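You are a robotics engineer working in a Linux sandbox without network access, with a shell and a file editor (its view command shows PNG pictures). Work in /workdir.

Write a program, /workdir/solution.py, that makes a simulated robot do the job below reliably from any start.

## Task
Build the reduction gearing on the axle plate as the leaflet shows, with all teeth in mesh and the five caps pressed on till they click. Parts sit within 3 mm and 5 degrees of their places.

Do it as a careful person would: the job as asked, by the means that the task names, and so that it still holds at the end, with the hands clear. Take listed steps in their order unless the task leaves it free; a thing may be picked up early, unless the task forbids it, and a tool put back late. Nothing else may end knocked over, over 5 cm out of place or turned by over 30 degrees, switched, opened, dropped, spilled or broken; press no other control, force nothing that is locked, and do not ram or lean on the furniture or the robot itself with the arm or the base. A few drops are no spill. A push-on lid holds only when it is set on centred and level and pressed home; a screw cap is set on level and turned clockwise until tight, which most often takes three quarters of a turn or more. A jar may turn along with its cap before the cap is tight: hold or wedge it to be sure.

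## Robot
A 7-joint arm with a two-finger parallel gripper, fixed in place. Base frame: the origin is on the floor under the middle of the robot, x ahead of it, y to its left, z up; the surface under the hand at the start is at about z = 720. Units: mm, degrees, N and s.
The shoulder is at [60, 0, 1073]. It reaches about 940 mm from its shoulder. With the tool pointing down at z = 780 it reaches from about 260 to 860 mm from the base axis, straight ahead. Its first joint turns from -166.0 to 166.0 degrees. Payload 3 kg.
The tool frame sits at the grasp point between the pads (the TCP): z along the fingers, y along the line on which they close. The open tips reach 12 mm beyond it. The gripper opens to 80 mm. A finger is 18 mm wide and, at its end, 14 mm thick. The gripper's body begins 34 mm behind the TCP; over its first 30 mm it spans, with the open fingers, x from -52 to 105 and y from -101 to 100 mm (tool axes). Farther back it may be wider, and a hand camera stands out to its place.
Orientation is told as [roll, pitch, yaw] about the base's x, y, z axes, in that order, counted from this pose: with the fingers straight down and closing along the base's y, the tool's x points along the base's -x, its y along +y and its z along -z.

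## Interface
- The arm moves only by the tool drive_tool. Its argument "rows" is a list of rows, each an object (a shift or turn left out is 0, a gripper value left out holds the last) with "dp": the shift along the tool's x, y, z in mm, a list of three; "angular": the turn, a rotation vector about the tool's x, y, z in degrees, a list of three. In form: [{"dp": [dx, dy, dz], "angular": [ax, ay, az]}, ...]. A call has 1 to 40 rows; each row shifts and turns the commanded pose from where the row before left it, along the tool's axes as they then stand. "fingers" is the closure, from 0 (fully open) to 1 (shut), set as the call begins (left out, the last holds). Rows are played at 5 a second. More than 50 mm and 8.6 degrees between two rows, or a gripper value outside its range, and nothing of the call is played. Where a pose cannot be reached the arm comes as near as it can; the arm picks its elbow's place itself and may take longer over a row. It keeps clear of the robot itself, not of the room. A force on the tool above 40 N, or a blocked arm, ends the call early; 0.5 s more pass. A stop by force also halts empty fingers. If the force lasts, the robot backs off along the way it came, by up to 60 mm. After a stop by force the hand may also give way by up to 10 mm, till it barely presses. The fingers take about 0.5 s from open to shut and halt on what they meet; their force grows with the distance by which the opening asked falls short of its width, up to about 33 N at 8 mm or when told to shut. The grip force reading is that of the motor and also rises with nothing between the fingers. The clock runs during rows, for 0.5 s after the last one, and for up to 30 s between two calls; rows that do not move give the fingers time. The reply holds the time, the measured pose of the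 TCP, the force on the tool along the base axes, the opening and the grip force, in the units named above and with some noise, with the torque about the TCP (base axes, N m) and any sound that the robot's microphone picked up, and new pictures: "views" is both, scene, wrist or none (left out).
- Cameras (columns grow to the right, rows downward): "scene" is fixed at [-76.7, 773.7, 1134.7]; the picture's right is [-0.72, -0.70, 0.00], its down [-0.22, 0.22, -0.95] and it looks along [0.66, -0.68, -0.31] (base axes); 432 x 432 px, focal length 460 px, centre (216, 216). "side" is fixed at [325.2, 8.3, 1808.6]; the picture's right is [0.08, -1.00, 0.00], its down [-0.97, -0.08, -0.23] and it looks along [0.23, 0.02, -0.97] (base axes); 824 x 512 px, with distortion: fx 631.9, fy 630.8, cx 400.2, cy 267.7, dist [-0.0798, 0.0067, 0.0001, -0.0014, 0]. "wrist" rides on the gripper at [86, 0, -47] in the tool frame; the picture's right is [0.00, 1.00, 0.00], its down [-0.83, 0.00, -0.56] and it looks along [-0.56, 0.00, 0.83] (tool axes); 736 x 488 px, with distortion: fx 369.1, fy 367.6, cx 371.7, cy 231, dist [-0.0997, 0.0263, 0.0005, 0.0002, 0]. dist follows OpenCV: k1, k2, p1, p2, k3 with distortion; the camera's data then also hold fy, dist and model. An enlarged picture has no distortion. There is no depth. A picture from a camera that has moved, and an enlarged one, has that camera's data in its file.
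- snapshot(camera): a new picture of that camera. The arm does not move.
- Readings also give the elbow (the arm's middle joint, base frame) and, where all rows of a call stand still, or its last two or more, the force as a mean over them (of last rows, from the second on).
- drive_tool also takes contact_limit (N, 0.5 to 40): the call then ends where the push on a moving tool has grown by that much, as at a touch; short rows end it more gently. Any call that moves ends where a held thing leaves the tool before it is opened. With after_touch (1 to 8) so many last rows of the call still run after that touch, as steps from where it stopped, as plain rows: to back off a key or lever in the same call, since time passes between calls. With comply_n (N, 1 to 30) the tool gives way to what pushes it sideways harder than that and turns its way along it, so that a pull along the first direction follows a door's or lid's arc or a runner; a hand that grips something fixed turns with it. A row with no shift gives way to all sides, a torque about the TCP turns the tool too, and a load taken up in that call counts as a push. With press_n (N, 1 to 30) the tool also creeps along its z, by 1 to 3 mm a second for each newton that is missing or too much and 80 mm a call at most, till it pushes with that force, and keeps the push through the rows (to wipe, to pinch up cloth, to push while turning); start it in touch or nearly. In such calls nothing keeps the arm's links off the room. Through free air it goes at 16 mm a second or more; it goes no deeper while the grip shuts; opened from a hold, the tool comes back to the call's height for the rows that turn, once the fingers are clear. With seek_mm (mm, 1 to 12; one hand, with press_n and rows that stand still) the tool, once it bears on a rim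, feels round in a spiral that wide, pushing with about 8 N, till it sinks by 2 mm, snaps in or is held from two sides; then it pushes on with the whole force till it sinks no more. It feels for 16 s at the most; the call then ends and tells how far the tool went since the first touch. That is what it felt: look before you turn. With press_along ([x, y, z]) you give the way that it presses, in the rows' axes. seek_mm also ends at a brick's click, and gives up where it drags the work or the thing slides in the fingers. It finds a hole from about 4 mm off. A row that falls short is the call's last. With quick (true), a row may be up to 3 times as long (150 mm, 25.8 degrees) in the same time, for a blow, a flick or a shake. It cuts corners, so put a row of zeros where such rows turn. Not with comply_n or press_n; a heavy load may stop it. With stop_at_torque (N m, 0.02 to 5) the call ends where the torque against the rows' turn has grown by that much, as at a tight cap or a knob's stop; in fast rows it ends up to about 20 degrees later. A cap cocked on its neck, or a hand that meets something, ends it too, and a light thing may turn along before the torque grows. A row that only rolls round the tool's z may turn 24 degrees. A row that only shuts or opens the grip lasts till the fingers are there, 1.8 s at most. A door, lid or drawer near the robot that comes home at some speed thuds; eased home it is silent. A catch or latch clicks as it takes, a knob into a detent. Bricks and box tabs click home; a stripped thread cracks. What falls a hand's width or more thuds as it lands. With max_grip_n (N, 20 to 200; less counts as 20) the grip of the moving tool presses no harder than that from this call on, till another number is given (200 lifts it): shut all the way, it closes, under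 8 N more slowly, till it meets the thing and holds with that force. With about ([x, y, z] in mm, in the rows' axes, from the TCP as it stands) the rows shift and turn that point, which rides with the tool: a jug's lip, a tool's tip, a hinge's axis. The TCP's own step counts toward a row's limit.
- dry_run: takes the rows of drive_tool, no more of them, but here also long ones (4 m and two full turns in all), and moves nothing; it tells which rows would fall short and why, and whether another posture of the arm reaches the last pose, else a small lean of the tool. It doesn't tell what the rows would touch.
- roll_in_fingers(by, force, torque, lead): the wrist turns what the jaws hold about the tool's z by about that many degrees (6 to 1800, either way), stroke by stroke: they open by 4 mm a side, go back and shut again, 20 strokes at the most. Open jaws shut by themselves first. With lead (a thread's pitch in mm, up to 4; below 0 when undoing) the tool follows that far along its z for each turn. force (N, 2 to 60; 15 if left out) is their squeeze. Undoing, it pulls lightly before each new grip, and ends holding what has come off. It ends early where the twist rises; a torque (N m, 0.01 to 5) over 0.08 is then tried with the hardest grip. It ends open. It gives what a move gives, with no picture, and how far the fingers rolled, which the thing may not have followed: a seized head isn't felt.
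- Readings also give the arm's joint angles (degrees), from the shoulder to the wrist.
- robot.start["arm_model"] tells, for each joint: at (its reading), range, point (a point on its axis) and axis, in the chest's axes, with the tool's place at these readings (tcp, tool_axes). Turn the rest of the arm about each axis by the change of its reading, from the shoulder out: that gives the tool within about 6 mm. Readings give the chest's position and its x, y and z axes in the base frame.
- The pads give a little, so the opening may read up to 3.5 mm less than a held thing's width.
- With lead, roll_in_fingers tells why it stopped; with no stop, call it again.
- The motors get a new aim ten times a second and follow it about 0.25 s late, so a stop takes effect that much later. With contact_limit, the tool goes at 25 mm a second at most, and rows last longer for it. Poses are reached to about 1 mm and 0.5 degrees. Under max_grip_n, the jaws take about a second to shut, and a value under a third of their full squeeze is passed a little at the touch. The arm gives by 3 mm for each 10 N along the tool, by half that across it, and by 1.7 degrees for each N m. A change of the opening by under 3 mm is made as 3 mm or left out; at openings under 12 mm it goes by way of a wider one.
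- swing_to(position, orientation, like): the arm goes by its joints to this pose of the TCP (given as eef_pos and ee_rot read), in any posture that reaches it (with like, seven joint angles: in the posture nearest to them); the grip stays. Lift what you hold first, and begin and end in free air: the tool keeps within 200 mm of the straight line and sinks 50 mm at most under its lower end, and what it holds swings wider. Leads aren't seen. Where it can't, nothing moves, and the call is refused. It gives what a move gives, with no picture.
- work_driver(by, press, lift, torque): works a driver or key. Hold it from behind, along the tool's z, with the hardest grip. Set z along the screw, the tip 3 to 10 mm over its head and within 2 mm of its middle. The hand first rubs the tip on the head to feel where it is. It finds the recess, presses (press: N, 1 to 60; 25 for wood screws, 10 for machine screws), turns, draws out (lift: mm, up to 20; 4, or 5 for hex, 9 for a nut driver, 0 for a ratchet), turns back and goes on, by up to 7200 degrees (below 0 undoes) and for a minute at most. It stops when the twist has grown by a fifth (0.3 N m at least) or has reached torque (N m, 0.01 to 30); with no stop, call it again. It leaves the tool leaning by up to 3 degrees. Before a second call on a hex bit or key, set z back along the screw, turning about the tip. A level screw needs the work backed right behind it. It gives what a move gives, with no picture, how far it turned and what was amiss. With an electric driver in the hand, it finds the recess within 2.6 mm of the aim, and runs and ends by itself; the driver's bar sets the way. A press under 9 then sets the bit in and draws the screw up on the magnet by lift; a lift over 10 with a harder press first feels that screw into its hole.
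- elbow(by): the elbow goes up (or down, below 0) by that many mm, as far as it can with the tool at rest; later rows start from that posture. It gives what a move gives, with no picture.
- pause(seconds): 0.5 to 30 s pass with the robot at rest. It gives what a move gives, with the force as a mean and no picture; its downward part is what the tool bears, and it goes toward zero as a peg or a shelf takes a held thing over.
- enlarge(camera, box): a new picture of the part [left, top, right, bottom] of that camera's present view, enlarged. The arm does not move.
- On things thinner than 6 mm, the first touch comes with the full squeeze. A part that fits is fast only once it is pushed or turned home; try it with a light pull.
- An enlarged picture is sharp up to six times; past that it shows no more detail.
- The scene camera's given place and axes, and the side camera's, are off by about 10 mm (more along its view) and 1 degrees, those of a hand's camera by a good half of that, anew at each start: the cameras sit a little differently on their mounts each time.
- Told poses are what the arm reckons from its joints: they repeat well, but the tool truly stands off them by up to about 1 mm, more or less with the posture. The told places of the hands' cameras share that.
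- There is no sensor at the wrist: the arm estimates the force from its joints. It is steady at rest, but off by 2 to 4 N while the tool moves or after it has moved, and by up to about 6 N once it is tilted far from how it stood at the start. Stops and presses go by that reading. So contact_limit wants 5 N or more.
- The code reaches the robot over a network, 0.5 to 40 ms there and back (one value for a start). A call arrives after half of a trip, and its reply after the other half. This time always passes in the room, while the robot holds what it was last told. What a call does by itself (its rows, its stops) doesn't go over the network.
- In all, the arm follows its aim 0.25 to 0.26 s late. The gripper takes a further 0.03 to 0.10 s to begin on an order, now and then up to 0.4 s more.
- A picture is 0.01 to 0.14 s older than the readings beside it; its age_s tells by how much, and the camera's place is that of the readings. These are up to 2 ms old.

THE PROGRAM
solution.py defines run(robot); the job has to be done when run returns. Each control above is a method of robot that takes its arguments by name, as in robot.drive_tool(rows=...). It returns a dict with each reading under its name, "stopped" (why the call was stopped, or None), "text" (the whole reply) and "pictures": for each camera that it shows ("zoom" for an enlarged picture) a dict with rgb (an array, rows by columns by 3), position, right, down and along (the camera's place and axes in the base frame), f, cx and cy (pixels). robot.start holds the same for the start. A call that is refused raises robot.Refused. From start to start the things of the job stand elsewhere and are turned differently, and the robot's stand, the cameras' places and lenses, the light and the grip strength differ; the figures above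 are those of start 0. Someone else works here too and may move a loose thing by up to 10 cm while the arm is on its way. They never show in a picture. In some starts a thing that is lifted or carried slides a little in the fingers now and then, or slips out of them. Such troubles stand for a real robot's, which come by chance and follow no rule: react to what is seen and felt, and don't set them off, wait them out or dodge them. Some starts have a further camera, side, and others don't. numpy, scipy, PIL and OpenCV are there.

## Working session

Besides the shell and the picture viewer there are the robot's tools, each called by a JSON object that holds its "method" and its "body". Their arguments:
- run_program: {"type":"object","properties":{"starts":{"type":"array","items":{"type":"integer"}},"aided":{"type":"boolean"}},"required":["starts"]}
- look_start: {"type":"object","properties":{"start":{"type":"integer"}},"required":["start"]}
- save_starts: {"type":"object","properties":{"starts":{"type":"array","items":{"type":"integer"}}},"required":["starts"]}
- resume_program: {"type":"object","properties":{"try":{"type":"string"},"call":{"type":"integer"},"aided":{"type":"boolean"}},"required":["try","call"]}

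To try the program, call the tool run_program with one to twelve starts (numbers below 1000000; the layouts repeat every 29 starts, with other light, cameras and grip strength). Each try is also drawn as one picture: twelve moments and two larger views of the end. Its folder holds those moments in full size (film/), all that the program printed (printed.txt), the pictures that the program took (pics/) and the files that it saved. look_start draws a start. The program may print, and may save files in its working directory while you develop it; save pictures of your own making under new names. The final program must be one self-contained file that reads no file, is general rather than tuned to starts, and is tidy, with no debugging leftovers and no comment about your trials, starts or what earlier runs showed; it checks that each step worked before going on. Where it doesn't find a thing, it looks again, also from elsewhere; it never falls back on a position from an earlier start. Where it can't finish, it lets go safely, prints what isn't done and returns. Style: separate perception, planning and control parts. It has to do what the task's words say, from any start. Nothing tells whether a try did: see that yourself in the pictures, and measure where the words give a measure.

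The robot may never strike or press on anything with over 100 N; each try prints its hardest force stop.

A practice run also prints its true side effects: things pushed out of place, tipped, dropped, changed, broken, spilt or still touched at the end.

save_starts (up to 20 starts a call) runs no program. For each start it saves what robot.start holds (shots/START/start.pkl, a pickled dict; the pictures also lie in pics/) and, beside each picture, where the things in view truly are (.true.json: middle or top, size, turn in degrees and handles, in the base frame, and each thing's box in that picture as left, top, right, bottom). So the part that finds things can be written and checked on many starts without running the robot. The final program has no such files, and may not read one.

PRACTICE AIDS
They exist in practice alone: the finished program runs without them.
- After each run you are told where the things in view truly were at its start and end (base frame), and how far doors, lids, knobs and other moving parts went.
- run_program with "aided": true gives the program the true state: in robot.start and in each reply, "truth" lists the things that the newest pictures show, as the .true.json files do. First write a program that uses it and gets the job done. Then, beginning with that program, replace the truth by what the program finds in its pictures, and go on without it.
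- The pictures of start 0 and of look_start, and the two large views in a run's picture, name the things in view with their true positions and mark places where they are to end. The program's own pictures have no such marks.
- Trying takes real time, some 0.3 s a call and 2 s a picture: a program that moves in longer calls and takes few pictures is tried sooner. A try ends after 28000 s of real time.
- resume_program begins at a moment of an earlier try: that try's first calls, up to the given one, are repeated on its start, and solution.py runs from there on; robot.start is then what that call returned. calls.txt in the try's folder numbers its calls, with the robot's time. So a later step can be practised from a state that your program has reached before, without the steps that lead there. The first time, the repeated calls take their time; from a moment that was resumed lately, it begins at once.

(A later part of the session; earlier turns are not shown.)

```bash
cd /workdir && cat src/d_finding.py
```

```text
from c_vision import *  # BUILD


# ======================================================================================
# Perception: finding the things
# ======================================================================================

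GRID_STEP = 3.0
GRID = np.stack(np.meshgrid(np.arange(190, 980, GRID_STEP), np.arange(-620, 780, GRID_STEP), [0.0], indexing="ij"),
                axis=-1)[:, :, 0].astype(np.float32)


def span(limit, step):
    return np.arange(-limit, limit + step / 2, step)


def nearby(pose, pivot=(0, 0, 0), x=(0,), y=(0,), z=(0,), yaw=(0,)):
    return [moved(pose, (*numbers[:3], 0, 0, numbers[3]), pivot) for numbers in product(x, y, z, yaw)]


def triangulate(first, second):
    """The points of the room whose patterns both views show."""
    (keys_a, marks_a), (keys_b, marks_b) = first.features, second.features
    if min(len(keys_a), len(keys_b)) < 2:
        return np.zeros((0, 3))
    pairs = [best for best, other in cv2.BFMatcher().knnMatch(marks_a, marks_b, k=2) if best.distance < 0.8 * other.distance]
    if not pairs:
        return np.zeros((0, 3))
    rays_a = first.rays([keys_a[pair.queryIdx].pt for pair in pairs])
    rays_b = second.rays([keys_b[pair.trainIdx].pt for pair in pairs])
    base, normals = place_of(second.camera) - place_of(first.camera), np.cross(rays_a, rays_b)
    sizes = np.linalg.norm(normals, axis=1) + 1e-9
    depths = (np.cross(base, rays_b) * normals).sum(axis=1) / sizes ** 2
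    meet = (np.abs(normals @ base) / sizes < 4) & (sizes > 0.2) & (depths > 100)
    return (place_of(first.camera) + rays_a * depths[:, None])[meet]


def find_leaflet(views):
    """The pose of the leaflet, as the sloping sheet on which most patterns lie, or None."""
    points = np.vstack([triangulate(*pair) for pair in combinations(views, 2)])
    heights = points[:, 2] - TABLE_Z
    points = points[(heights > 12) & (heights < 260) & (points[:, 0] < 1200)]
    most, leaflet = 25, None
    for yaw in np.arange(-30, 30, 0.5):
        local = apply(turn(z=-yaw), points)
        feet = local[:, 0] - (local[:, 2] - TABLE_Z) / np.tan(np.radians(LEAFLET_SLOPE))
        near = np.abs(feet - np.arange(600, 1100)[:, None]) < 3
        on_sheet = near[np.argmax(near.sum(axis=1))]
        if on_sheet.sum() > most:
            most, middle = on_sheet.sum(), np.percentile(local[on_sheet, 1], (1, 99)).mean()
            leaflet = turn(z=yaw) @ shift(feet[on_sheet].mean(), middle, TABLE_Z)
    if leaflet is None:
        return None
    slope = turn(y=-LEAFLET_SLOPE)
    trials = [leaflet @ shift(x, y) @ slope for x in (-3, 0, 3) for y in range(-45, 46, 2)]
    return best_by_edges(views, SHEET, trials, 2.0) @ inverse(slope)


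def mean_over_views(views, images, z):
    """For each cell of the table's grid at height z, the mean of what the views show, and how many do."""
    total = 0.0
    for view, image in zip(views, images):
        pixels = view.project(GRID + (0, 0, z)).astype(np.float32)
        total = total + cv2.remap(image, pixels, None, cv2.INTER_LINEAR)
    return total[..., :-1] / np.maximum(total[..., -1:], 1), total[..., -1]


def beside_hand(view, layers):
    """The layers as one image that is blank on the fingers, with a last layer that tells where it isn't."""
    seen = ~view.hand_mask()
    return np.dstack([layer * seen for layer in layers] + [seen]).astype(np.float32)


def find_slab(views, likeness, size, slab, pins):
    """The pose of a flat slab with pins, which stands out from the table by likeness(view), or None."""
    level = mean_over_views(views, [beside_hand(view, [likeness(view)]) for view in views], TABLE_Z + size[2])[0][..., 0]
    cells = np.mgrid[-48:49, -48:49, :1].transpose(1, 2, 3, 0)[:, :, 0] * GRID_STEP
    most, pose = 0.25, None
    for yaw in range(0, 180, 3):
        outside = (np.abs(apply(turn(z=-yaw), cells))[..., :2] - np.divide(size[:2], 2)).max(axis=2)
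        inner, ring = outside < 0, (outside >= 0) & (outside < 14)
        score = cv2.filter2D(level, -1, inner / inner.sum() - ring / ring.sum())
        if score.max() > most:
            most, pose = score.max(), shift(*GRID.reshape(-1, 3)[np.argmax(score), :2], TABLE_Z) @ turn(z=yaw)
    if pose is None:
        return None
    pose = refine_pose(views, slab, pose, (8, 6, 4, 3), (9, 9, 0, 0, 0, 4))[0]
    return best_by_edges(views, pins, [pose, pose @ turn(z=180)], 2.0)


def blueness(view):
    red, green, blue = cv2.split(cv2.GaussianBlur(view.balanced, (0, 0), 1.5))
    return ((2 * blue - red - green) / (red + green + blue + 0.1) / 0.05).clip(-0.2, 1)


def find_plate(views):
    return find_slab(views, blueness, PLATE_SIZE, SLAB, AXLES)


def find_board(views):
    return find_slab(views, lambda view: view.tints["wood"], BOARD_SIZE, BOARD, BOARD_PEGS)


def plainness(view):
    light = view.balanced[..., 1]
    return cv2.blur(np.abs(light - cv2.blur(light, (13, 13))), (7, 7)) < 0.022


def find_table(views):
    """The cells of the grid that lie on the table: those within the hull of the largest plain area."""
    plain = mean_over_views(views, [beside_hand(view, [plainness(view)]) for view in views], TABLE_Z)[0][..., 0] > 0.6
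    labels = ndimage.label(ndimage.binary_opening(plain, iterations=3))[0]
    if not labels.any():
        return np.ones(labels.shape, bool)
    largest = labels == np.argmax(np.bincount(labels[labels > 0]))
    hull = cv2.convexHull(cv2.findNonZero(largest.astype(np.uint8)))
    return ndimage.binary_dilation(cv2.fillConvexPoly(np.zeros(labels.shape, np.uint8), hull, 1), iterations=4)


def find_blobs(views, world, known=()):
    """The lumps of space on the table that nearly all views show in a part's colour, known and mounted parts aside."""
    tints = sorted({kind.tint for kind in KINDS})
    known = points_of((*known, *world.mounted()))
    images = [beside_hand(view, [ndimage.binary_closing(view.mask(tint, world), iterations=2) for tint in tints])
              * ~view.covered_by(known, 3.0)[..., None] for view in views]
    heights = np.arange(TABLE_Z + 2, TABLE_Z + 90, GRID_STEP)
    in_reach = (GRID[..., 0] > 240) & (np.linalg.norm(GRID, axis=2) < 980)
    floor, filled = np.where(find_table(views) & in_reach, world.floor(GRID, margin=5), np.inf), []
    for z in heights:
        share, count = mean_over_views(views, images, z)
        filled.append((share > 0.7) & ((count > 1.9) & (z > floor + 1))[..., None])
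    filled = np.array(filled)
    fixed = KDTree(replace(world, loose=[], blobs=[]).obstacles())
    blobs = []
    for number, tint in enumerate(tints):
        cells = np.argwhere(filled[..., number])
        points = GRID[cells[:, 1], cells[:, 2]] + np.outer(heights[cells[:, 0]], UP)
        filled[(*cells[fixed.query(points)[0] < 3.0].T, number)] = False
        labels = ndimage.label(filled[..., number])[0][tuple(cells.T)]
        sizes = np.bincount(labels)
        blobs += [Blob(tint, points[labels == label]) for label in np.flatnonzero((sizes >= 12) & (sizes < 6000)) if label]
    return [blob for blob in blobs if blob.points[:, 2].min() < TABLE_Z + 20 or world.on_plate(blob, 20)]


def sight_limits(view, tint, others, world):
    """For each pixel, up to what depth it tells of a part of this colour among the other things' points.

    Mounted gears of another colour only hide what lies behind them; anything else may be taken for the part.
    """
    nearest = view.depths(others, 1.8)
    return np.where(view.depths(world.gearing(tint), 1.8) <= nearest, nearest, 0)


def spots_on_plate(views, tint, world):
    """The spots on the plate and on its parts at which a small round patch of this colour shows best."""
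    cells = apply(world.plate, list(product(span(108, 3), span(54, 3), np.arange(19, 82, 3))))
    gaps = KDTree(points_of(world.mounted())).query(cells)[0]
    cells = cells[(gaps > 4) & ((gaps < 11) | (cells[:, 2] < world.plate[2, 3] + 24))]
    probes = np.array([circle(4.5, 12), circle(11.5, 12)])
    others, filled, known = world.obstacles(), 0.0, 0.0
    for view in views:
        pixels = view.project(cells[:, None] + probes.reshape(-1, 2) @ view.camera[:3, :2].T)
        limits = sample(sight_limits(view, tint, others, world) * ~view.hand_mask(), pixels.round())
        telling = view.frames(pixels) & (limits > view.depth_of(cells)[:, None])
        filled, known = filled + telling * sample(view.mask(tint, world).astype(np.float32), pixels), known + telling
    filled, known = (counts.reshape(-1, 2, 12).sum(axis=2).T for counts in (filled, known))
    scores = filled[0] / (known[0] + 4) - (filled[1] + 2) / (known[1] + 4)
    spots = []
    while len(spots) < 3 and scores.max() > 0.3:
        best = cells[np.argmax(scores)]
        print("spot", tint, best.round(), round(scores.max(), 2))  # DEBUG
        spots.append(Blob(tint, best + CAP.shape.surface - CAP.shape.middle))
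        scores[np.linalg.norm(cells - best, axis=1) < 16] = 0
    return spots


def borne_out(part, blobs):
    """Whether there are lumps of the part's colour where it is thought to be."""
    cells = points_of(blob for blob in blobs if blob.tint == part.kind.tint)
    return np.mean(KDTree(cells).query(part.points)[0] < 4) > 0.6


def unexplained(blobs, parts):
    """The lumps that none of the parts accounts for."""
    surfaces = [(KDTree(part.points), 8 if part.kind.teeth else 4) for part in parts]
    return [blob for blob in blobs if all(np.median(tree.query(blob.points)[0]) > reach for tree, reach in surfaces)]


UPRIGHT_SPREAD, FREE_SPREAD = (30, 30, 30, 0, 0, 30), (30,) * 6
FAIR_FIT, SURE_FIT = 1.0, 1.6


def outlines_of(views, thing, tint, radius, world):
    """The patches of a colour around a thing, as far as other things leave them to be told."""
    middle, others = thing.middle, world.obstacles(without=thing)
    others = others[np.linalg.norm(others - middle, axis=1) < 110]
    unknowns = [sight_limits(view, tint, others, world) < view.depth_of(middle) for view in views]
    return [Outline(view, view.mask(tint, world), unknown, middle, radius) for view, unknown in zip(views, unknowns)]


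def attitudes(kind):
    """The ways in which a part may be turned, coarsely, each with its spread."""
    spins = range(0, 360, 30) if kind is CRANK else [0]
    for tilt in range(0, 91 if kind.reversible else 181, 30):
        count = max(1, round((12 if kind.teeth else 24) * np.sin(np.radians(tilt))))
        for heading, spin in product(np.arange(count) * 360 / count, spins):
            if not (kind.reversible and tilt == 90 and heading >= 180):
                yield turn(z=heading) @ turn(y=tilt) @ turn(z=spin)


def match_teeth(views, outlines, kind, pose, spread):
    """A gear's pose, spun till the teeth of first its wheel and then its pinion are those of the pictures."""
    def mismatch(trial):
        return sum(np.square(outline.difference(kind.shape, trial, 0.7)).sum() for outline in outlines)

    pitch = 360 / kind.teeth
    pose = min((pose @ turn(z=spin) for spin in np.arange(6) * pitch / 6), key=mismatch)
    pose = fit_outline(outlines, kind.shape, pose, spread, (1, 0.7, 0.7))
    pose = refine_pose(views, Shape(kind.shape.prisms[:1]), pose, (1.0, 0.6), np.divide(spread, 6))[0]
    spun = (pose @ turn(z=spin) for spin in np.arange(0, kind.period - 1, pitch))
    return max(spun, key=lambda trial: refine_pose(views, kind.shape, trial, (0.6,), np.divide(spread, 60))[1])


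def settle(views, outlines, kind, pose, reaches, spread):
    """The part as its edges place it, and how well edges and colour bear it out in two views (2 at best)."""
    pose = refine_pose(views, kind.shape, pose, reaches, spread)[0]
    scores = []
    for view, outline in zip(views, outlines):
        seen, support = refine_pose([view], kind.shape, pose, (0.9, 0.5), (0.5, 0.5, 0.5, 0, 0, 0))
        scores.append(support + outline.agreement(kind.shape, seen))
    return Part(kind, pose), min(sorted(scores)[-2:])


def fit_part(views, outlines, kind, pose, spread):
    """The part and its score, from a rough pose."""
    pose = fit_outline(outlines, kind.shape, pose, spread, (4, 3, 2, 2, 1.5))
    if kind in GEARS:
        pose = match_teeth(views, outlines, kind, pose, spread)
    else:
        pose = fit_outline(outlines, kind.shape, pose, spread, (1, 1, 0.7))
    return settle(views, outlines, kind, pose, (1.5, 1.0, 0.7, 0.5), np.divide(spread, 6))


def laid(kind, pose, world):
    """The pose in which a part that is turned about like this comes to rest on the floor."""
    downs = kind.shape.rests @ pose[:3, :3].T
    tipping = Rotation.align_vectors([-UP], [downs[np.argmin(downs[:, 2])]])[0]
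    pose = moved(pose, (0, 0, 0, *tipping.as_rotvec(degrees=True)), kind.shape.centre_of_mass)
    points = apply(pose, kind.shape.surface)
    return shift(z=world.floor(points.mean(axis=0)) - points[:, 2].min()) @ pose


def candidates(views, thing, kinds, world):
    """Parts that may be where the thing is, with their scores: the likeliest and cheapest to find first."""
    outlines = outlines_of(views, thing, kinds[0].tint, max(kind.shape.radius for kind in kinds) + 16, world)
    guesses = [Part(kind, shift(*thing.middle) @ attitude @ shift(*-kind.shape.centre_of_mass))
               for kind in kinds for attitude in attitudes(kind)]
    found, others = [], KDTree(world.obstacles(without=thing))

    def hovers(part):
        points = part.points
        return (points[:, 2] - world.floor(points)).min() > 7 and others.query(points[::3])[0].min() > 7

    def entered(part, score):
        found.append((part, score - 0.08 * (tilt_of(part.pose) > 4) - 0.5 * hovers(part)))
        return found[-1]

    def by_edges(kind, pose, reaches):
        return entered(*settle(views, outlines, kind, pose, (*reaches, 1.5, 1.0, 0.7, 0.5), (5, 5, 5, 20, 20, 20)))

    def leaders(count):
        return [part for part, _ in sorted(found, key=lambda entry: -entry[1])[:count]]

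    for upright, count in ((True, 2), (False, 6)):
        ranked = sorted((guess for guess in guesses if (tilt_of(guess.pose) < 1) == upright),
                        key=lambda guess: -sum(outline.overlap(guess.kind.shape, guess.pose) for outline in outlines))
        for guess in ranked[:count]:
            yield entered(*fit_part(views, outlines, guess.kind, guess.pose, UPRIGHT_SPREAD if upright else FREE_SPREAD))
    part, = leaders(1)
    for attitude in attitudes(CAP) if part.kind is CAP and max(score for _, score in found) > 0.6 else ():
        yield by_edges(CAP, shift(*part.middle) @ attitude @ shift(*-CAP.shape.middle), ())
    for jolts in np.random.default_rng(0).normal(size=(2, 6, 6)) * (1.5, 1.5, 1.5, 7, 7, 7):
        for part in leaders(3):
            shape = part.kind.shape
            trials = nearby(laid(part.kind, part.pose, world), shape.middle, x=span(18, 2), y=span(18, 2), yaw=span(25, 5))
            yield by_edges(part.kind, best_by_edges(views, shape, trials, 1.2), (2,))
        part, = leaders(1)
        for spin in range(30, 360, 30) if part.kind is CRANK else ():
            yield by_edges(CRANK, part.pose @ turn(z=spin), ())
        for jolt in jolts:
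            part, = leaders(1)
            yield by_edges(part.kind, moved(part.pose, jolt, part.kind.shape.middle), (3, 2.5, 2))


def right_way_round(views, cap):
    """The cap, or the same turned end for end: whichever has more of its edges borne out than not."""
    def surplus(pose):
        fits = [(view, *refine_pose([view], CAP.shape, pose, (0.9, 0.5), (0.5, 0.5, 0.5, 0, 0, 0))) for view in views]
        return sum((support - 0.5) * len(visible_edges(view, CAP.shape, inverse(view.camera) @ seen))
                   for view, seen, support in fits)

    other = cap.pose @ shift(z=2 * CAP.shape.centre_of_mass[2]) @ turn(x=180)
    other = refine_pose(views, CAP.shape, other, (1.5, 1.0, 0.7, 0.5), (5, 5, 5, 20, 20, 20))[0]
    return Part(CAP, max(cap.pose, other, key=surplus))


def identify(views, thing, kinds, world):
    """Which of these kinds of one colour lies where the thing is, and how: the part and its score."""
    best, most = None, -np.inf
    for part, score in candidates(views, thing, kinds, world):
        if score > most:
            best, most = part, score
        if most > SURE_FIT:
            break
    return right_way_round(views, best) if best.kind is CAP else best, most


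def resting(part, world):
    """The part's pose, set quite upright and onto its floor if it nearly is so."""
    pose = part.pose
    if part.kind.reversible and tilt_of(pose) > 90:
        pose = pose @ shift(z=part.kind.height) @ turn(x=180)
    if tilt_of(pose) > 4:
        return pose
    upright = turn(z=yaw_of(pose))
    x, y, z = part.middle - apply(upright, part.kind.shape.middle)
    floor = world.floor(apply(pose, part.kind.shape.prisms[0].corners)).max()
    return shift(x, y, floor if abs(z - floor) < 2.5 else z) @ upright


def calibrate(views, blob, world):
    """Finds the camera's true place on the tool from views of one upright gear; tells whether that worked."""
    kind = next(gear for gear in GEARS if gear.tint == blob.tint)
    sightings = []
    for view in views:
        outlines = [Outline(view, view.mask(kind.tint, world), False, blob.middle, 60)]
        pose = fit_outline(outlines, kind.shape, shift(*blob.middle[:2], TABLE_Z), (99, 99, 0, 0, 0, 0), (8,) * 7)
        part, score = fit_part([view], outlines, kind, pose, UPRIGHT_SPREAD)
        if score > 1.3:
            sightings.append((view, part.pose))
    if len(sightings) < 5:
        return False
    lens, gear, points = views[0].lens, sightings[0][1], kind.shape.fixed_edges[::20, :3]
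    found = []
    for view, pose in sightings:
        offset = yaw_of(gear) - yaw_of(pose)
        found.append(view.project(apply(pose @ turn(z=offset - wrap(offset, 360 / kind.teeth)), points)))

    def misses(numbers):
        mount, posed = lens.mount @ nudge(numbers[:6]), moved(gear, numbers[6:])
        return np.concatenate([(view.pixels(apply(inverse(view.tool @ mount) @ posed, points)) - pixels).ravel()
                               / view.scale_at(blob.middle) for (view, _), pixels in zip(sightings, found)])

    def strains(numbers):
        sunk = moved(gear, numbers[6:])[2, 3] - world.floor(place_of(gear))
        return np.r_[misses(numbers), 1.5 * numbers[3:6], 10 * sunk]

    result = least_squares(strains, np.zeros(12))
    print("calibration", len(sightings), result.x.round(2), np.abs(result.fun).mean(), moved(gear, result.x[6:])[:3, 3])  # DEBUG
    if np.abs(result.fun).mean() > 0.3:
        return False
    lens.mount, lens.doubt, lens.calibrated = lens.mount @ nudge(result.x[:6]), 2.0, True
    return True


def track_plate(views, world, axle, doubt, screens=()):
    """The plate's pose, sought up to doubt mm from where it was and truest at this axle, and its support."""
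    screens = [(shape, inverse(world.plate) @ pose) for shape, pose in screens]
    slab, *raised = world.assembly()
    pivot, pose = AXLE_TIPS[axle], world.plate
    whole = Group([slab, *raised], screens, pivot)
    while doubt > 1:
        step = doubt / 4
        trials = nearby(pose, pivot, x=span(doubt, step), y=span(doubt, step), yaw=span(doubt / 2, step / 1.5))
        pose, doubt = best_by_edges(views, whole, trials, step * 0.7), step * 1.2
    pose = refine_pose(views, whole, pose, (1.2, 0.8), (2, 2, 0.4, 0, 0, 1))[0]
    pose = refine_pose(views, Group(raised, screens, pivot), pose, (0.7, 0.5), (0.6, 0.6, 0.2, 0, 0, 0.3))[0]
    return pose, refine_pose(views, whole, pose, (0.8,), (0.1, 0.1, 0.1, 0, 0, 0.1))[1]


def track_loose(view, part, world):
    """A loose part as this view shows it near its known pose, and its score."""
    outlines = outlines_of([view], part, part.kind.tint, part.kind.shape.radius + 12, world)
    trials = nearby(part.pose, x=span(3, 0.5), y=span(3, 0.5))
    pose = best_by_edges([view], part.kind.shape, trials, 0.4)
    return settle([view], outlines, part.kind, pose, (0.9, 0.6, 0.5), (2, 2, 0, 0, 0, 3 if part.kind.teeth else 0))


def screened(kind, pose, world):
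    """A part at this pose, as far as the plate's things leave it to be seen."""
    screens = [(shape, inverse(pose) @ world.plate @ placed) for shape, placed in world.assembly()]
    return Group([(kind.shape, np.eye(4))], screens)


def track_held(view, kind, grip, world):
    """How a part sits in the fingers, in which it may have slid and tipped, and the support."""
    group = screened(kind, view.tool @ grip, world)
    view = copy(view)
    view.tool = np.eye(4)
    pose = best_by_edges([view], group, nearby(grip, y=span(1.2, 0.6), z=span(9, 0.5)), 0.3)
    slid = refine_pose([view], group, pose, (1.0, 0.7, 0.5, 0.4), (0.5, 0.5, 2, 0.7, 0.7, 2 * bool(kind.teeth)))
    if slid[1] > (0.62 if kind.tint == "black" else 0.8):
        return slid

    def best_fits(turned, **shifts):
        poses = (shift(z=PAD_TIP) @ turn(*angles) @ shift(z=-PAD_TIP) @ start for start, angles in turned)
        fits = [refine_pose([view], group, best_by_edges([view], group, nearby(start, **shifts), 0.6),
                            (2.0, 1.5, 1.0, 0.7, 0.5, 0.4), (2, 0.5, 2, 3, 5, 3)) for start in poses]
        return sorted(fits, key=lambda fit: -fit[1])[:5]

    tipped = best_fits(product([grip], product([0], span(80, 4), [0])), x=span(10, 1), z=span(14, 1) + 5)
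    for turns in (product(span(3, 3), [0], span(6, 6)), product([0], span(6, 3), [0])):
        tipped = best_fits(product([fit[0] for fit in tipped], turns), x=span(6, 1), z=span(5, 1))
    return tipped[0] if tipped[0][1] > slid[1] + 0.1 else slid


def track_seated(view, kind, pose, world):
    """A part on its axle, sought up and down from this pose in the plate's frame, and its support."""
    pose = world.plate @ pose
    group = screened(kind, pose, world)
    trials = nearby(pose, z=span(8, 0.5) + 4, yaw=span(6, 1.5) if kind.teeth else (0,))
    pose = best_by_edges([view], group, trials, 0.35)
    pose, support = refine_pose([view], group, pose, (0.8, 0.5), (0.2, 0.2, 1, 0, 0, 2 if kind.teeth else 0))
    return inverse(world.plate) @ pose, support


def track_spin(views, part, world):
    """The pose in the plate's frame of a mounted part that may have been turned on its axle."""
    shape, pose = part.kind.shape, world.plate @ part.pose
    for limit, step, tolerance in ((180, 2, 1.0), (6, 0.5, 0.4)):
        pose = best_by_edges(views, shape, nearby(pose, yaw=span(limit, step)), tolerance)
    pose = refine_pose(views, shape, pose, (0.8, 0.5), (1, 1, 0.5, 0, 0, 2))[0]
    return shift(*place_of(part.pose)) @ turn(z=yaw_of(pose) - yaw_of(world.plate))
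```

```bash
cd /workdir && cat src/e_planning.py
```

```text
from d_finding import *  # BUILD


# ======================================================================================
# Planning
# ======================================================================================

CLEAR_Z = TABLE_Z + 92.0
APPROACH, CARRYING_GAP, WRIST_ROOM = 34.0, 12.0, 72.0
FREE_FALL = 2.5  # how far over its seat a part may be let go for the fingers' sake


def attitude(heading, lean=0.0):
    """The tool pointing down with its camera looking along the heading, then leant towards that heading."""
    return turn(z=heading) @ turn(y=-lean) @ TOOL_DOWN


def raised(pose, height):
    return shift(z=height) @ pose


class Kinematics:
    """The arm's joints, as the robot describes them."""

    STRAIGHTEST_ELBOW = 31.0

    def __init__(self, start):
        model = start["arm_model"]
        chest, tool = shift(*start["chest position"]), shift(*model["tcp"])
        chest[:3, :3], tool[:3, :3] = np.transpose(start["chest axes"]), np.transpose(model["tool_axes"])
        self.at, self.tool = np.array(model["at"]), mean_pose([chest @ tool])
        self.points, self.axes = apply(chest, model["point"]), np.array(model["axis"]) @ chest[:3, :3].T
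        self.shoulder = self.points[1]
        self.low, self.high = (np.array(model["range"]) + (8, -8)).T
        self.low[3] = self.STRAIGHTEST_ELBOW

    def forward(self, angles):
        """The tool's pose, and a point on each joint's axis and that axis."""
        motion, points, axes = np.eye(4), [], []
        for point, axis, change in zip(self.points, self.axes, angles - self.at):
            points.append(apply(motion, point))
            axes.append(motion[:3, :3] @ axis)
            motion = motion @ shift(*point) @ turn(*axis * change) @ shift(*-point)
        return motion @ self.tool, np.array(points), np.array(axes)

    def wrist(self, angles):
        """Points along the middle of the wrist and of the forearm's end."""
        joints = self.forward(angles)[1]
        return np.linspace(joints[5], joints[3], 9)[:4]

    def azimuth(self, point):
        return bearing(point - self.shoulder)

    def may_reach(self, tool):
        """A quick test of the distance from the shoulder to the wrist."""
        x, y, z = apply(inverse(tool), self.shoulder)
        return np.hypot(np.hypot(x, y) - 88, z + 207) < 718.3

    def posture(self, tool):
        """Joint angles that give this pose with the elbow up and the wrist not about to flip; or None."""
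        if not self.may_reach(tool):
            return None
        azimuth = self.azimuth(place_of(tool))
        roll = wrap(azimuth - yaw_of(tool) + 45) - 45
        angles = np.array([azimuth, 30, 0, 110, 0, 40, roll])
        freedom = np.array([1, 1, 0.15, 1, 1, 1, 1])
        for _ in range(60):
            pose, points, axes = self.forward(angles)
            twist = cv2.Rodrigues(tool[:3, :3] @ pose[:3, :3].T)[0].ravel()
            error = np.r_[place_of(tool) - place_of(pose), 200 * twist]
            if np.linalg.norm(error) < 0.5:
                return angles if abs(angles[4]) < 50 + 2 * max(angles[5], 0) else None
            slopes = np.hstack([np.cross(axes, place_of(pose) - points), 200 * axes]).T * freedom
            step = np.degrees(freedom * (slopes.T @ np.linalg.solve(slopes @ slopes.T + 20 * np.eye(6), error)))
            angles = (angles + step / max(1.0, np.abs(step).max() / 15)).clip(self.low, self.high)
        return None


@dataclass(eq=False)
class Grasp:
    """A way to hold a part: its pose in the tool's frame, and the way in which the hand leaves with it.

    A direct one can put the part on its axle; a slanted one draws it from under something.
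    """
    kind: Kind
    waist: Waist
    grip: np.ndarray
    opening: float
    direct: bool = True
    slanted: bool = False

    @property
    def points(self):
        return apply(self.grip, self.kind.shape.surface)

    @property
    def box(self):
        return np.array([[self.points.min(axis=0), self.points.max(axis=0)]])


def way_out(tool, slanted=False):
    """The direction in which open fingers slide off what lies between them: nearest to up, or straight back."""
    direction = -tool[:3, 2] if slanted else UP - tool[:3, 1] * tool[2, 1]
    return direction / np.linalg.norm(direction)


def along_way_out(tool, height):
    return shift(*way_out(tool) * height / way_out(tool)[2]) @ tool


def hand_boxes(openings, margin):
    fingers = [grown(finger_boxes(opening), (margin, margin, min(margin, 1.0))) for opening in openings]
    return np.vstack(fingers + [grown(HAND_BOXES, margin + 1.5)])


def pad_contact(waist, grip):
    """The length over which a waist lies well within the pads."""
    heights = np.arange(waist.low + 0.25, waist.high, 0.5)
    x, _, z = apply(grip @ waist.frame, np.outer(heights, UP)).T
    depth = np.minimum.reduce([PAD_HALF_WIDTH - np.abs(x), PAD_TIP - z, z - PAD_BACK])
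    return float((depth / 3).clip(0, 1).sum() / 2)


def times_tried(tool, failed):
    return sum(np.trace(tool[:3, :3].T @ other[:3, :3]) > 2.8 for other in failed)


def meshing_spin(place, teeth, mate, mate_teeth):
    """A spin at which teeth at this place fall into the gaps of the mate, whose pose is given."""
    towards = bearing(place - place_of(mate))
    return towards + 180 - (180 - (towards - yaw_of(mate)) * mate_teeth) / teeth


def best_release(grasp):
    """The lean at which a held part is best let go on the table: its cost, the lean and the tool's height."""
    leans = np.arange(-88, 60, 2.0)
    down = np.c_[np.sin(np.radians(leans)), 0 * leans, np.cos(np.radians(leans))]
    part = (grasp.points @ down.T).max(axis=0)
    hand = (box_corners(hand_boxes([grasp.opening], 1.0)).reshape(-1, 3) @ down.T).max(axis=0)
    drop, rise = (hand - part).clip(0), -down @ grasp.grip[:3, 2]
    tilt = np.degrees(np.arccos((np.abs(rise) if grasp.kind.reversible else rise).clip(-1, 1)))
    shape = grasp.kind.shape
    unsteady = tilt / np.degrees(np.arctan2(shape.prisms[0].radius, shape.centre_of_mass[2]))
    on_its_side = 40 + np.abs(tilt - 90) / 3
    cost = np.where(unsteady < 0.93, 14 * unsteady ** 2, on_its_side) + drop * (0.3 + 0.08 * drop) + 0.01 * np.abs(leans)
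    best = np.argmin(cost)
    return cost[best], leans[best], max(part[best], hand[best])


class Planner:
    """Chooses poses and ways for the hand that the arm reaches and that keep it clear of things."""

    def __init__(self, kinematics, world, lens):
        self.kinematics, self.world, self.lens = kinematics, world, lens

    def obstacles_near(self, point, without=None):
        points = self.world.obstacles(without)
        distances = np.linalg.norm(points[:, :2] - point[:2], axis=1)
        return np.vstack([points[distances < 65], thinned(points[(distances >= 65) & (distances < 330)], 5.0)])

    def lift_over_floor(self, tool, boxes):
        corners = apply(tool, box_corners(boxes).reshape(-1, 3))
        return float((self.world.floor(corners, 1.0) - corners[:, 2]).max())

    @staticmethod
    def lift_over_points(tool, boxes, points, way=UP):
        """How far the hand has to be drawn this way from this pose to be free from there on."""
        return float(leaving_distance(boxes, apply(inverse(tool), points), -way @ tool[:3, :3]).max(initial=-np.inf))

    def lift_over_all(self, tool, boxes, points):
        return max(self.lift_over_floor(tool, boxes), self.lift_over_points(tool, boxes, points))

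    def lift_for_travel(self, tool, held=None):
        """How far this pose lies under the height at which hand and part pass over everything."""
        corners = box_corners(hand_boxes([FULL_OPENING], 0)).reshape(-1, 3)
        corners = apply(tool, corners if held is None else np.vstack([corners, held.points]))
        return float((np.maximum(self.world.floor(corners, 14.0), CLEAR_Z) - corners[:, 2]).max())

    def above(self, tool, held=None):
        return raised(tool, max(0.0, self.lift_for_travel(tool, held)))

    def drawn_out(self, tool, held=None):
        """The pose at travelling height that the hand gets to by its way out."""
        return along_way_out(tool, max(0.0, self.lift_for_travel(tool, held)))

    def posture(self, tool, obstacles):
        """The arm's posture at this pose if its wrist and forearm are clear there, else None."""
        angles = self.kinematics.posture(tool)
        if angles is None:
            return None
        for centre in self.kinematics.wrist(angles):
            gap = np.linalg.norm(obstacles - centre, axis=1).min(initial=np.inf)
            if min(gap, centre[2] - self.world.floor(centre, 50)) < WRIST_ROOM:
                return None
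        return angles

    def high_route(self, start, goal, postures, held):
        """Poses from start to goal along the joints' own way, raised where that dips or nears the leaflet."""
        way = np.linspace(*postures, int(np.abs(postures[1] - postures[0]).max() / 6) + 2)
        poses = [start, *(self.kinematics.forward(angles)[0] for angles in way[1:-1]), goal]
        lifts = ndimage.maximum_filter1d([max(0.0, self.lift_for_travel(pose, held)) for pose in poses], 3)
        return [raised(pose, lift) for pose, lift in zip(poses, lifts)] + [goal]

    def low_route(self, start, goal, postures, held):
        """Poses from over start to over goal that keep a held part just clear of all, so that it can't fall far."""
        way = np.linspace(*postures, int(np.abs(postures[1] - postures[0]) @ (11, 6, 4, 4, 2, 2, 2) / 8) + 2)
        poses = [start, *(self.kinematics.forward(angles)[0] for angles in way[1:-1]), goal]
        hand = grown(np.vstack([hand_boxes([held.waist.width], 0), held.box]), CARRYING_GAP)
        obstacles, heights = thinned(self.world.obstacles(), 4.0), []
        for pose, angles in zip(poses, way):
            wrist = grown(self.kinematics.wrist(angles)[:, None], WRIST_ROOM)
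            heights.append(pose[2, 3] + max(self.lift_over_all(pose, hand, obstacles),
                                            self.lift_over_all(np.eye(4), wrist, obstacles)))
        steps = np.arange(len(poses))
        heights = (heights - 10.0 * np.abs(steps - steps[:, None])).max(axis=1)
        route = [raised(pose, height - pose[2, 3]) for pose, height in zip(poses, heights)]
        return [along_way_out(start, heights[0] - start[2, 3]), *route[1:]]

    def survey_poses(self, offset):
        """Poses high over the table from which every place in reach shows at least twice."""
        poses = []
        for ring, (radius, lean) in enumerate(((340, -20), (500, -14), (600, 10))):
            azimuths = np.array([-42, -14, 14, 42]) + offset
            for azimuth in azimuths[::-1] if ring % 2 == 0 else azimuths:
                poses.append(shift(*self.kinematics.shoulder[:2], TABLE_Z + 310) @ turn(z=azimuth)
                             @ shift(radius) @ attitude(-0.4 * azimuth, lean))
        return poses

    def look_pose(self, point, heading, lean, distance=180.0, aside=0.0):
        """The nearest pose at travelling height from which the camera looks at the point like this, or None."""
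        for further in range(0, 140, 10):
            sight = apply(self.lens.mount, (aside, 0, distance + further))
            tool = shift(*point) @ attitude(heading, lean) @ shift(*-sight)
            if self.lift_for_travel(tool) <= 0 and self.kinematics.may_reach(tool):
                return tool
        return None

    def calibration_poses(self, point):
        azimuth, obstacles = self.kinematics.azimuth(point), self.obstacles_near(point)
        stands = ((-90, 0, 200, 0), (0, 0, 200, -110), (0, 0, 200, 110), (0, 18, 230, 0), (0, -15, 320, 0),
                  (90, 0, 200, 0), (180, 0, 200, -90), (180, 0, 200, 90), (180, -30, 200, 0))
        poses = [self.look_pose(point, azimuth + heading, *rest) for heading, *rest in stands]
        return [pose for pose in poses if pose is not None and self.posture(pose, obstacles) is not None]

    def next_look(self, thing, earlier):
        """A pose from which the thing shows free of others, and from another side than in the earlier views."""
        point = thing.middle
        azimuth, obstacles = self.kinematics.azimuth(point), self.obstacles_near(point, thing)
        radius = np.percentile(np.linalg.norm(thing.points - point, axis=1), 95) + 5
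        options = []
        for heading, lean in product(range(-100, 200, 20), (-20, 0, 16, 28)):
            tool = self.look_pose(point, azimuth + heading, lean)
            if tool is not None:
                sight = (tool @ self.lens.mount)[:3, 2]
                aside = np.linalg.norm(np.cross(obstacles - point, sight), axis=1)
                in_front = (aside < radius - 6) & ((obstacles - point) @ sight < 0)
                crowd = np.log1p((aside < radius).sum()) + np.log1p(in_front.sum())
                sameness = sum(max(0.0, sight @ view.camera[:3, 2] - 0.72) for view in earlier)
                options.append((crowd + 25 * sameness + 0.02 * abs(lean) + 0.004 * abs(heading), tool))
        options.sort(key=lambda option: option[0])
        return next((tool for _, tool in options if self.posture(tool, obstacles) is not None), None)

    def spins(self, kind, axle):
        """The spins in the plate's frame with which a part may go on its axle."""
        place = AXLE_TIPS[axle]
        if not kind.teeth:
            return np.arange(0, 360, 10.0)
        if kind is CRANK:
            wheel = self.world.stacks[axle + 1][-1]
            return [wrap(meshing_spin(place, kind.teeth, wheel.pose, wheel.kind.teeth), 360 / kind.teeth)]
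        driver = self.world.seat(CRANK, 0) if axle == 1 else self.world.stacks[axle - 1][-1].pose
        return meshing_spin(place, kind.teeth, driver, PINION_TEETH) + np.arange(kind.teeth) * 360 / kind.teeth

    def mounting(self, grasp, axle):
        """The held part's home in the plate's frame, spun so that the hand has room and a view; or None."""
        tip = apply(self.world.plate, AXLE_TIPS[axle])
        obstacles, openings = self.obstacles_near(tip), (grasp.waist.width, grasp.waist.width + 9)
        beside = obstacles[np.linalg.norm(obstacles[:, :2] - tip[:2], axis=1) > 4]
        options = []
        for spin in self.spins(grasp.kind, axle):
            home = self.world.seat(grasp.kind, axle) @ turn(z=spin)
            tool = self.over_tip(self.world.plate @ home @ inverse(grasp.grip), axle)
            margin = next((margin for margin in (5, 3, 1.2)
                           if self.lift_over_points(tool, hand_boxes(openings, margin), beside) < FREE_FALL), None)
            if margin is not None:
                sight = place_of(raised(tool, 25) @ self.lens.mount) - tip
                in_sight = np.linalg.norm(np.cross(beside - tip, sight), axis=1) < 7 * np.linalg.norm(sight)
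                hidden = (in_sight & (beside[:, 2] > tip[2])).sum()
                askew = abs(wrap(yaw_of(tool) - yaw_of(self.world.plate), 180))
                twisted = abs(wrap(yaw_of(tool) - self.kinematics.azimuth(tip) - 45))
                options.append((8 / margin + 0.4 * np.log1p(hidden) + askew / 40 + (twisted / 130) ** 6, home, tool))
        options.sort(key=lambda option: option[0])
        return next((home for _, home, tool in options if self.workable(tool, obstacles, grasp)), None)

    def over_tip(self, tool, axle):
        """The pose, raised if the hand's body would meet the axle's tip."""
        lowest = apply(self.world.plate, AXLE_TIPS[axle])[2] + HAND_BOXES[0, 1, 2] + 3.5
        return raised(tool, max(0.0, lowest - tool[2, 3]))

    def lowest_on_axle(self, tool, held, axle):
        """The pose, raised if the hand itself would meet the axle's tip, the plate or a mounted part."""
        tool, boxes = self.over_tip(tool, axle), hand_boxes([held.waist.width], 1.0)
        lift = max(self.lift_over_floor(tool, boxes) + FIRST_SEAT + 0.5 - PLATE_SIZE[2],
                   self.lift_over_points(tool, boxes, self.obstacles_near(place_of(tool))))
        return raised(tool, np.clip(lift, 0, FREE_FALL + 1))

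    def workable(self, tool, obstacles, held):
        return all(self.posture(pose, obstacles) is not None for pose in (tool, self.above(tool, held)))

    @staticmethod
    def hand_attitudes(part, direct):
        """The ways to set the hand about a waist of the part, each with the least that it costs."""
        ways = []
        for waist in part.kind.waists[:1] if direct else part.kind.waists:
            middle = waist.frame @ shift(z=max(waist.high - 8, (waist.low + waist.high) / 2))
            for direction, pitch in product(waist.directions, [0] if direct else range(-180, 180, 4)):
                tool = part.pose @ middle @ attitude(direction - 90, pitch) @ shift(z=-(PAD_BACK + PAD_TIP) / 2)
                lean, roll = 180 - tilt_of(tool), np.degrees(np.arcsin(abs(tool[2, 1]) * 0.9999))
                if lean < 56 and roll < 32:
                    ways.append((0.04 * lean + 0.12 * roll, waist, tool))
        return sorted(ways, key=lambda way: way[0])

    def grasps_along(self, part, waist, centred, direct, slanted, obstacles):
        """The grasps, with their costs, that this attitude of the hand allows as deep as it can go."""
        out = way_out(centred, slanted)
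        for offset in [0] if direct else range(-12, 13, 3):
            start = shift(*np.cross(out, centred[:3, 1]) * offset) @ centred
            if not self.kinematics.may_reach(raised(start, 10)):
                continue
            closed = hand_boxes([waist.width + 2.5], 0.6)
            own = self.lift_over_points(start, closed, part.points, out) + 1.0 if part.kind.teeth else 0.0
            for gap, margin, tightness in ((3.5, 1.2, 3), (6, 2.5, 1), (9, 4, 0)):
                openings = (waist.width, waist.width + 2 * gap)
                boxes = hand_boxes(openings, margin)
                floor = (self.lift_over_floor(start, hand_boxes(openings, 1.0)) + 0.8) / out[2]
                tool = shift(*out * max(0.0, own, floor, self.lift_over_points(start, boxes, obstacles, out))) @ start
                grasp = Grasp(part.kind, waist, inverse(tool) @ part.pose, openings[1], direct, slanted)
                contact = pad_contact(waist, grasp.grip)
                if contact <= (4.5 if direct else 2.5):
                    break
                if slanted and not self.rises_freely(tool, np.vstack([boxes, grasp.box]), obstacles):
                    break
                yield tightness + 40 / contact + 0.03 * abs(offset), grasp

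    def rises_freely(self, tool, boxes, obstacles):
        """Whether the hand can go up once it has been drawn straight back."""
        return self.lift_over_points(tool @ shift(z=-APPROACH), boxes, obstacles) < 0

    def overhung(self, part):
        """Whether a mounted gear juts out over the part."""
        gearing = self.world.gearing()
        over = gearing[gearing[:, 2] > part.points[:, 2].max(), :2]
        return KDTree(part.points[:, :2]).query(over)[0].min(initial=np.inf) < 0.7

    def grasp(self, part, axle, failed=()):
        """The best grasp that mounts the part or, failing that, lets it be set down in a better way; or None.

        Without an axle it is only to be set down. Attitudes of the hand near the failed ones count as worse.
        """
        obstacles = self.obstacles_near(part.middle, part)
        azimuth = self.kinematics.azimuth(part.middle)
        sorts = ((True, False), (False, False), (False, True))
        for direct, slanted in sorts[2 if self.overhung(part) else axle is None:]:
            best, least = None, np.inf
            for base, waist, centred in self.hand_attitudes(part, direct):
                if base + 3 > least:
                    break
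                base += 0.3 * (wrap(yaw_of(centred) - azimuth - 20) / 100) ** 2
                base += 3 * times_tried(centred, failed)
                if base + 3 > least:
                    continue
                for cost, grasp in self.grasps_along(part, waist, centred, direct, slanted, obstacles):
                    cost += base + (0 if direct else best_release(grasp)[0])
                    if (cost < least and self.workable(part.pose @ inverse(grasp.grip), obstacles, grasp)
                            and not (direct and part.kind is CRANK and self.mounting(grasp, axle) is None)):
                        best, least = grasp, cost
            if best is not None:
                print("  grasp", direct, slanted, round(least, 1), best.opening, best.grip[:3, 3].round(1), round(180 - tilt_of(best.grip)), round(pad_contact(best.waist, best.grip), 1))  # DEBUG
                return best
        return None

    @staticmethod
    def touches(tool, boxes, points):
        local = apply(inverse(tool), points)
        return any(((local > low) & (local < high)).all(axis=1).any() for low, high in boxes)

    def pushes(self, part, obstacles):
        """The poses between which a finger of the open hand can push the part, each pair with its gain."""
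        boxes, tree = hand_boxes([FULL_OPENING], 1.5), KDTree(obstacles)
        core = part.middle + 0.6 * (part.points - part.middle)
        for heading, lean, finger in product(range(0, 360, 10), (0, 25, 40, 55), finger_boxes(FULL_OPENING)[::3]):
            tool = shift(*part.middle) @ attitude(heading, lean) @ shift(lean / 8, -finger[:, 1].mean(), -PAD_TIP)
            tool = raised(tool, max(-3.0, self.lift_over_floor(tool, boxes) + 0.5))
            for quarter, offset in product(range(0, 360, 90), (0, -5, 5)):
                way, aside = turn(z=heading + quarter)[:3, :2].T
                start = shift(*aside * offset) @ tool
                start = shift(*-way * max(0.0, self.lift_over_points(start, boxes, part.points, -way))) @ start
                if (not self.touches(shift(*way * 8) @ start, finger[None], core)
                        or self.lift_over_points(start, boxes, obstacles, way_out(start, True)) > 0):
                    continue
                stroke = next((length for length in range(2, 30, 2) if tree.query(core + way * length)[0].min() < 1.2
                               or self.touches(shift(*way * (length + 2)) @ start, boxes, obstacles)), 30)
                if stroke >= 8 and self.rises_freely(start, boxes, obstacles):
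                    room = min(tree.query(part.middle + way * stroke + UP * 10)[0], 22)
                    yield room + stroke / 4 - 0.03 * lean - 0.3 * abs(offset), start, shift(*way * stroke) @ start

    def push(self, part, failed):
        """The best two poses between which to push a part out of a tight place, or None."""
        obstacles = self.obstacles_near(part.middle, part)
        options = sorted(self.pushes(part, obstacles), key=lambda push: 8 * times_tried(push[1], failed) - push[0])
        return next((ends for _, *ends in options if all(self.workable(end, obstacles, None) for end in ends)), None)

    def crank_hold(self, pose):
        """A pose in which the fingertips hold the mounted crank's lever at its hub, or None."""
        obstacles = self.obstacles_near(place_of(pose))
        tools = [raised(tool, 9) for *_, tool in self.hand_attitudes(Part(CRANK, pose), True)]
        tools.sort(key=lambda tool: abs(wrap(yaw_of(tool) - self.kinematics.azimuth(place_of(pose)) - 45)))
        return next((tool for tool in tools if self.workable(tool, obstacles, None)), None)

    def neighbours(self, parts):
        """The other loose parts that stand near enough to these to be in the hand's way, nearest first."""
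        distances = {other: min(flat_distance(other.middle, part.middle) for part in parts)
                     for other in self.world.loose if other not in parts}
        return sorted((other for other in distances if distances[other] < 125), key=distances.get)

    def setting_down(self, grasp, origin):
        """The tool's pose at which to let the held part go on a free spot of the table, or None."""
        _, lean, height = best_release(grasp)
        taken = KDTree(self.world.obstacles()[:, :2])
        spots = [self.kinematics.shoulder * (1, 1, 0) + apply(turn(z=azimuth), (radius, 0, TABLE_Z))
                 for radius, azimuth in product(range(380, 700, 25), range(-30, 48, 3))]
        spots = [spot for spot in spots if self.world.floor(spot, 45) == TABLE_Z]
        spots.sort(key=lambda spot: flat_distance(spot, origin) / 10 + abs(flat_distance(spot, self.kinematics.shoulder) - 540) / 8
                   - min(taken.query(spot[:2])[0], 110))
        boxes = hand_boxes([grasp.opening], 8)
        for spot in spots[:40]:
            obstacles = self.obstacles_near(spot)
            for heading in (0, 30, -30, 60, -60, 90, -90, 120, 150, 180):
                tool = shift(*spot + UP * height) @ attitude(self.kinematics.azimuth(spot) + heading, lean)
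                if (self.lift_over_points(tool, boxes, obstacles) < 0 and self.workable(tool, obstacles, grasp)
                        and self.kinematics.posture(tool)[5] > 20):
                    return tool
        return None
```

```bash
cd /workdir && cat src/f_control.py; cat dev/debug.py
```

```text
from e_planning import *  # BUILD


# ======================================================================================
# Control
# ======================================================================================


class Setback(Exception):
    """A step didn't go as planned; it may be tried again after a new look."""


class Arm:
    """Moves the hand, keeps track of the commanded pose and of what is held, and takes pictures."""

    TOUCH_N = 6.0

    def __init__(self, robot):
        self.robot, self.held, self.sounds = robot, None, []
        self.note(robot.start)
        self.aim = self.tool.copy()
        self.whole_picture = robot.snapshot(camera="wrist")["pictures"]["wrist"]
        self.lens = Lens(self.whole_picture, self.tool)

    def note(self, reply):
        self.tool = shift(*reply["eef_pos"])
        self.tool[:3, :3] = Rotation.from_euler("xyz", reply["ee_rot"], degrees=True).as_matrix() @ TOOL_DOWN[:3, :3]
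        self.force, self.opening = np.array(reply["wrist_force"]), reply["grip_width"]
        self.angles = np.array(reply["joint angles"])
        if "heard" in reply:
            self.sounds.append(str(reply["heard"]))
        if self.held is not None and self.opening < self.held.waist.width - 4.5:
            name, self.held = self.held.kind.name, None
            raise Setback(f"the {name} is no longer between the fingers")

    def follow(self, poses, step=40.0, rest=0, **options):
        """Goes through the poses in straight lines and rests for some rows; tells whether it got there unstopped."""
        path = [self.aim]
        for goal in poses:
            start = path[-1]
            twist = Rotation.from_matrix(start[:3, :3].T @ goal[:3, :3]).as_rotvec(degrees=True)
            way = place_of(goal) - place_of(start)
            count = int(np.ceil(max(np.linalg.norm(way) / step, np.linalg.norm(twist) / min(8.0, step)) - 1e-6))
            path += [shift(*way * k / count) @ start @ turn(*twist * k / count) for k in range(1, count + 1)]
        path += [path[-1]] * max(rest, len(path) == 1)
        for first in range(0, len(path) - 1, 40):
            stretch = path[first:first + 41]
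            steps = [inverse(a) @ b for a, b in zip(stretch, stretch[1:])]
            reply = self.robot.drive_tool(rows=[
                {"dp": place_of(row).tolist(), "angular": Rotation.from_matrix(row[:3, :3]).as_rotvec(degrees=True).tolist()}
                for row in steps], **options)
            self.aim = self.reached(stretch, np.array(reply["eef_pos"])) if reply["stopped"] else stretch[-1]
            self.note(reply)
            if reply["stopped"]:
                return False
        return True

    @staticmethod
    def reached(path, place):
        """The pose on the path up to which the tool got."""
        fine = np.vstack([np.linspace(a, b, 40) for a, b in zip(path, path[1:])])
        return mean_pose([fine[np.argmin(np.linalg.norm(fine[:, :3, 3] - place, axis=1))]])

    def move(self, *poses, step=40.0, rest=0):
        if not self.follow(poses, step, rest):
            raise Setback("the hand was stopped on its way")

    def feel_towards(self, pose, step=2.0):
        """Goes slowly towards the pose till something is touched; tells whether it got there."""
        for _ in range(3):
            before = place_of(self.tool)
            if self.follow([pose], step, rest=1, contact_limit=self.TOUCH_N):
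                return True
            if np.linalg.norm(place_of(self.tool) - before) < 0.6:
                break
        return False

    def swing(self, pose, angles):
        """Takes this pose in this posture, which also sets the commanded pose anew."""
        orientation = Rotation.from_matrix((pose @ TOOL_DOWN)[:3, :3]).as_euler("xyz", degrees=True)
        try:
            reply = self.robot.swing_to(position=place_of(pose).tolist(), orientation=orientation.tolist(), like=angles.tolist())
        except self.robot.Refused as refusal:
            self.realign()
            if np.abs(apply(self.tool - pose, box_corners(HAND_BOXES[:1]))).max() < 4:
                return
            raise Setback(f"the arm can't take a pose: {refusal}") from refusal
        self.aim = pose
        self.note(reply)
        if reply["stopped"]:
            self.realign()
            raise Setback("the arm was stopped in a swing")

    def work_fingers(self, closure, rest):
        """Sets the closure, once more if a stop halts the fingers."""
        for _ in range(3):
            if self.follow([], rest=rest, fingers=float(closure)):
                break

    def open_to(self, opening):
        self.held = None
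        self.work_fingers(np.clip(1 - opening / FULL_OPENING, 0, 1), 2)

    def shut(self):
        self.work_fingers(1, 3)

    def realign(self):
        """Takes the measured pose as the commanded one, so that the errors of many rows don't add up."""
        print("  realign", (place_of(self.tool) - place_of(self.aim)).round(1), Rotation.from_matrix(self.tool[:3, :3] @ self.aim[:3, :3].T).as_rotvec(degrees=True).round(1))  # DEBUG
        self.aim = self.tool.copy()

    def view_of(self, picture, enlarged):
        return View(picture, self.lens.tool_pose(picture, self.tool), self.opening, self.lens, enlarged)

    def snapshot(self):
        return self.view_of(self.robot.snapshot(camera="wrist")["pictures"]["wrist"], False)

    def zoom(self, point, height):
        """An enlarged picture that is so many mm high at this point."""
        whole = View(self.whole_picture, self.tool, self.opening, self.lens)
        size = np.minimum(whole.size, whole.size * max(height * whole.scale_at(point) / whole.size[1], 1 / 6))
        corner = (whole.project(point) - size / 2).clip(0, whole.size - size)
        reply = self.robot.enlarge(camera="wrist", box=[int(round(edge)) for edge in (*corner, *corner + size)])
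        return self.view_of(reply["pictures"]["zoom"], True)


import os, pickle, sys, time, traceback
np.set_printoptions(suppress=True, linewidth=200, legacy='1.25')
_log = []; _B = []
_view_of, _note = Arm.view_of, Arm.note
def _vo(self, picture, enlarged):
    v = _view_of(self, picture, enlarged); w = _B[0].world
    pic = dict(picture); pic['rgb'] = 'v%04d.png' % len(_log); os.makedirs('v', exist_ok=True); cv2.imwrite('v/' + pic['rgb'], v.rgb)
    _log.append(dict(tag=sys._getframe(2).f_code.co_name, pic=pic, tool=v.tool, w=self.opening, hand=v.hand, enlarged=enlarged, mount=self.lens.mount, white=self.lens.white,
        held=self.held and (self.held.kind.name, self.held.grip), plate=w.plate, board=w.board, leaflet=w.leaflet, loose=[(p.kind.name, p.pose) for p in w.loose],
        stacks=[[(p.kind.name, p.pose) for p in s] for s in w.stacks], blobs=[(b.tint, b.points) for b in w.blobs], truth=_truth.get('t'), call=_truth.get('n')))
    if enlarged and _log[-1]['tag'] != 'calibrate': print('#%d' % (len(_log) - 1), end=' ')
    return v
def _n(self, reply):
    s = reply.get('stopped')
    if s and 'as much as was asked' not in s: print('  STOP', s[:110], reply['eef_pos'], reply['wrist_force'])
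    if 'heard' in reply: print('  HEARD', reply['heard'], reply['eef_pos'], reply['time_s'])
    return _note(self, reply)
Arm.view_of, Arm.note = _vo, _n
def _main(b): b.build()
_truth = {}
class _R:
    def __init__(self, r): self.r = r; self.start = r.start; self.Refused = r.Refused
    def __getattr__(self, n):
        f = getattr(self.r, n)
        def g(**k):
            rep = f(**k)
            if n in ('enlarge', 'snapshot'): _truth['t'] = rep.get('truth')
            _truth['n'] = _truth.get('n', 0) + 1
            return rep
        return g
def run(robot):
    robot = _R(robot)
    t0 = time.time(); _B.append(Builder(robot))
    try: _main(_B[0])
    except Exception: traceback.print_exc(file=sys.stdout)
    finally:
        st = {k: v for k, v in robot.start.items() if k != 'pictures'}
        pickle.dump(dict(views=_log, start=st), open('log.pkl', 'wb'))
        sys.stdout.flush()
    print('END left', len(_B[0].steps), 'views', len(_log), 'real %.0f cpu %.0f' % (time.time() - t0, time.process_time()), 'MB', __import__('resource').getrusage(0).ru_maxrss // 1024)
_print = print; _out = open('out.txt', 'w')
def print(*a, **k):
    _print(*a, **k, file=_out, flush=True)
    if a and str(a[0]).startswith(('The ', 'Not done', 'END', 'While')): _print(*a, **k)
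```

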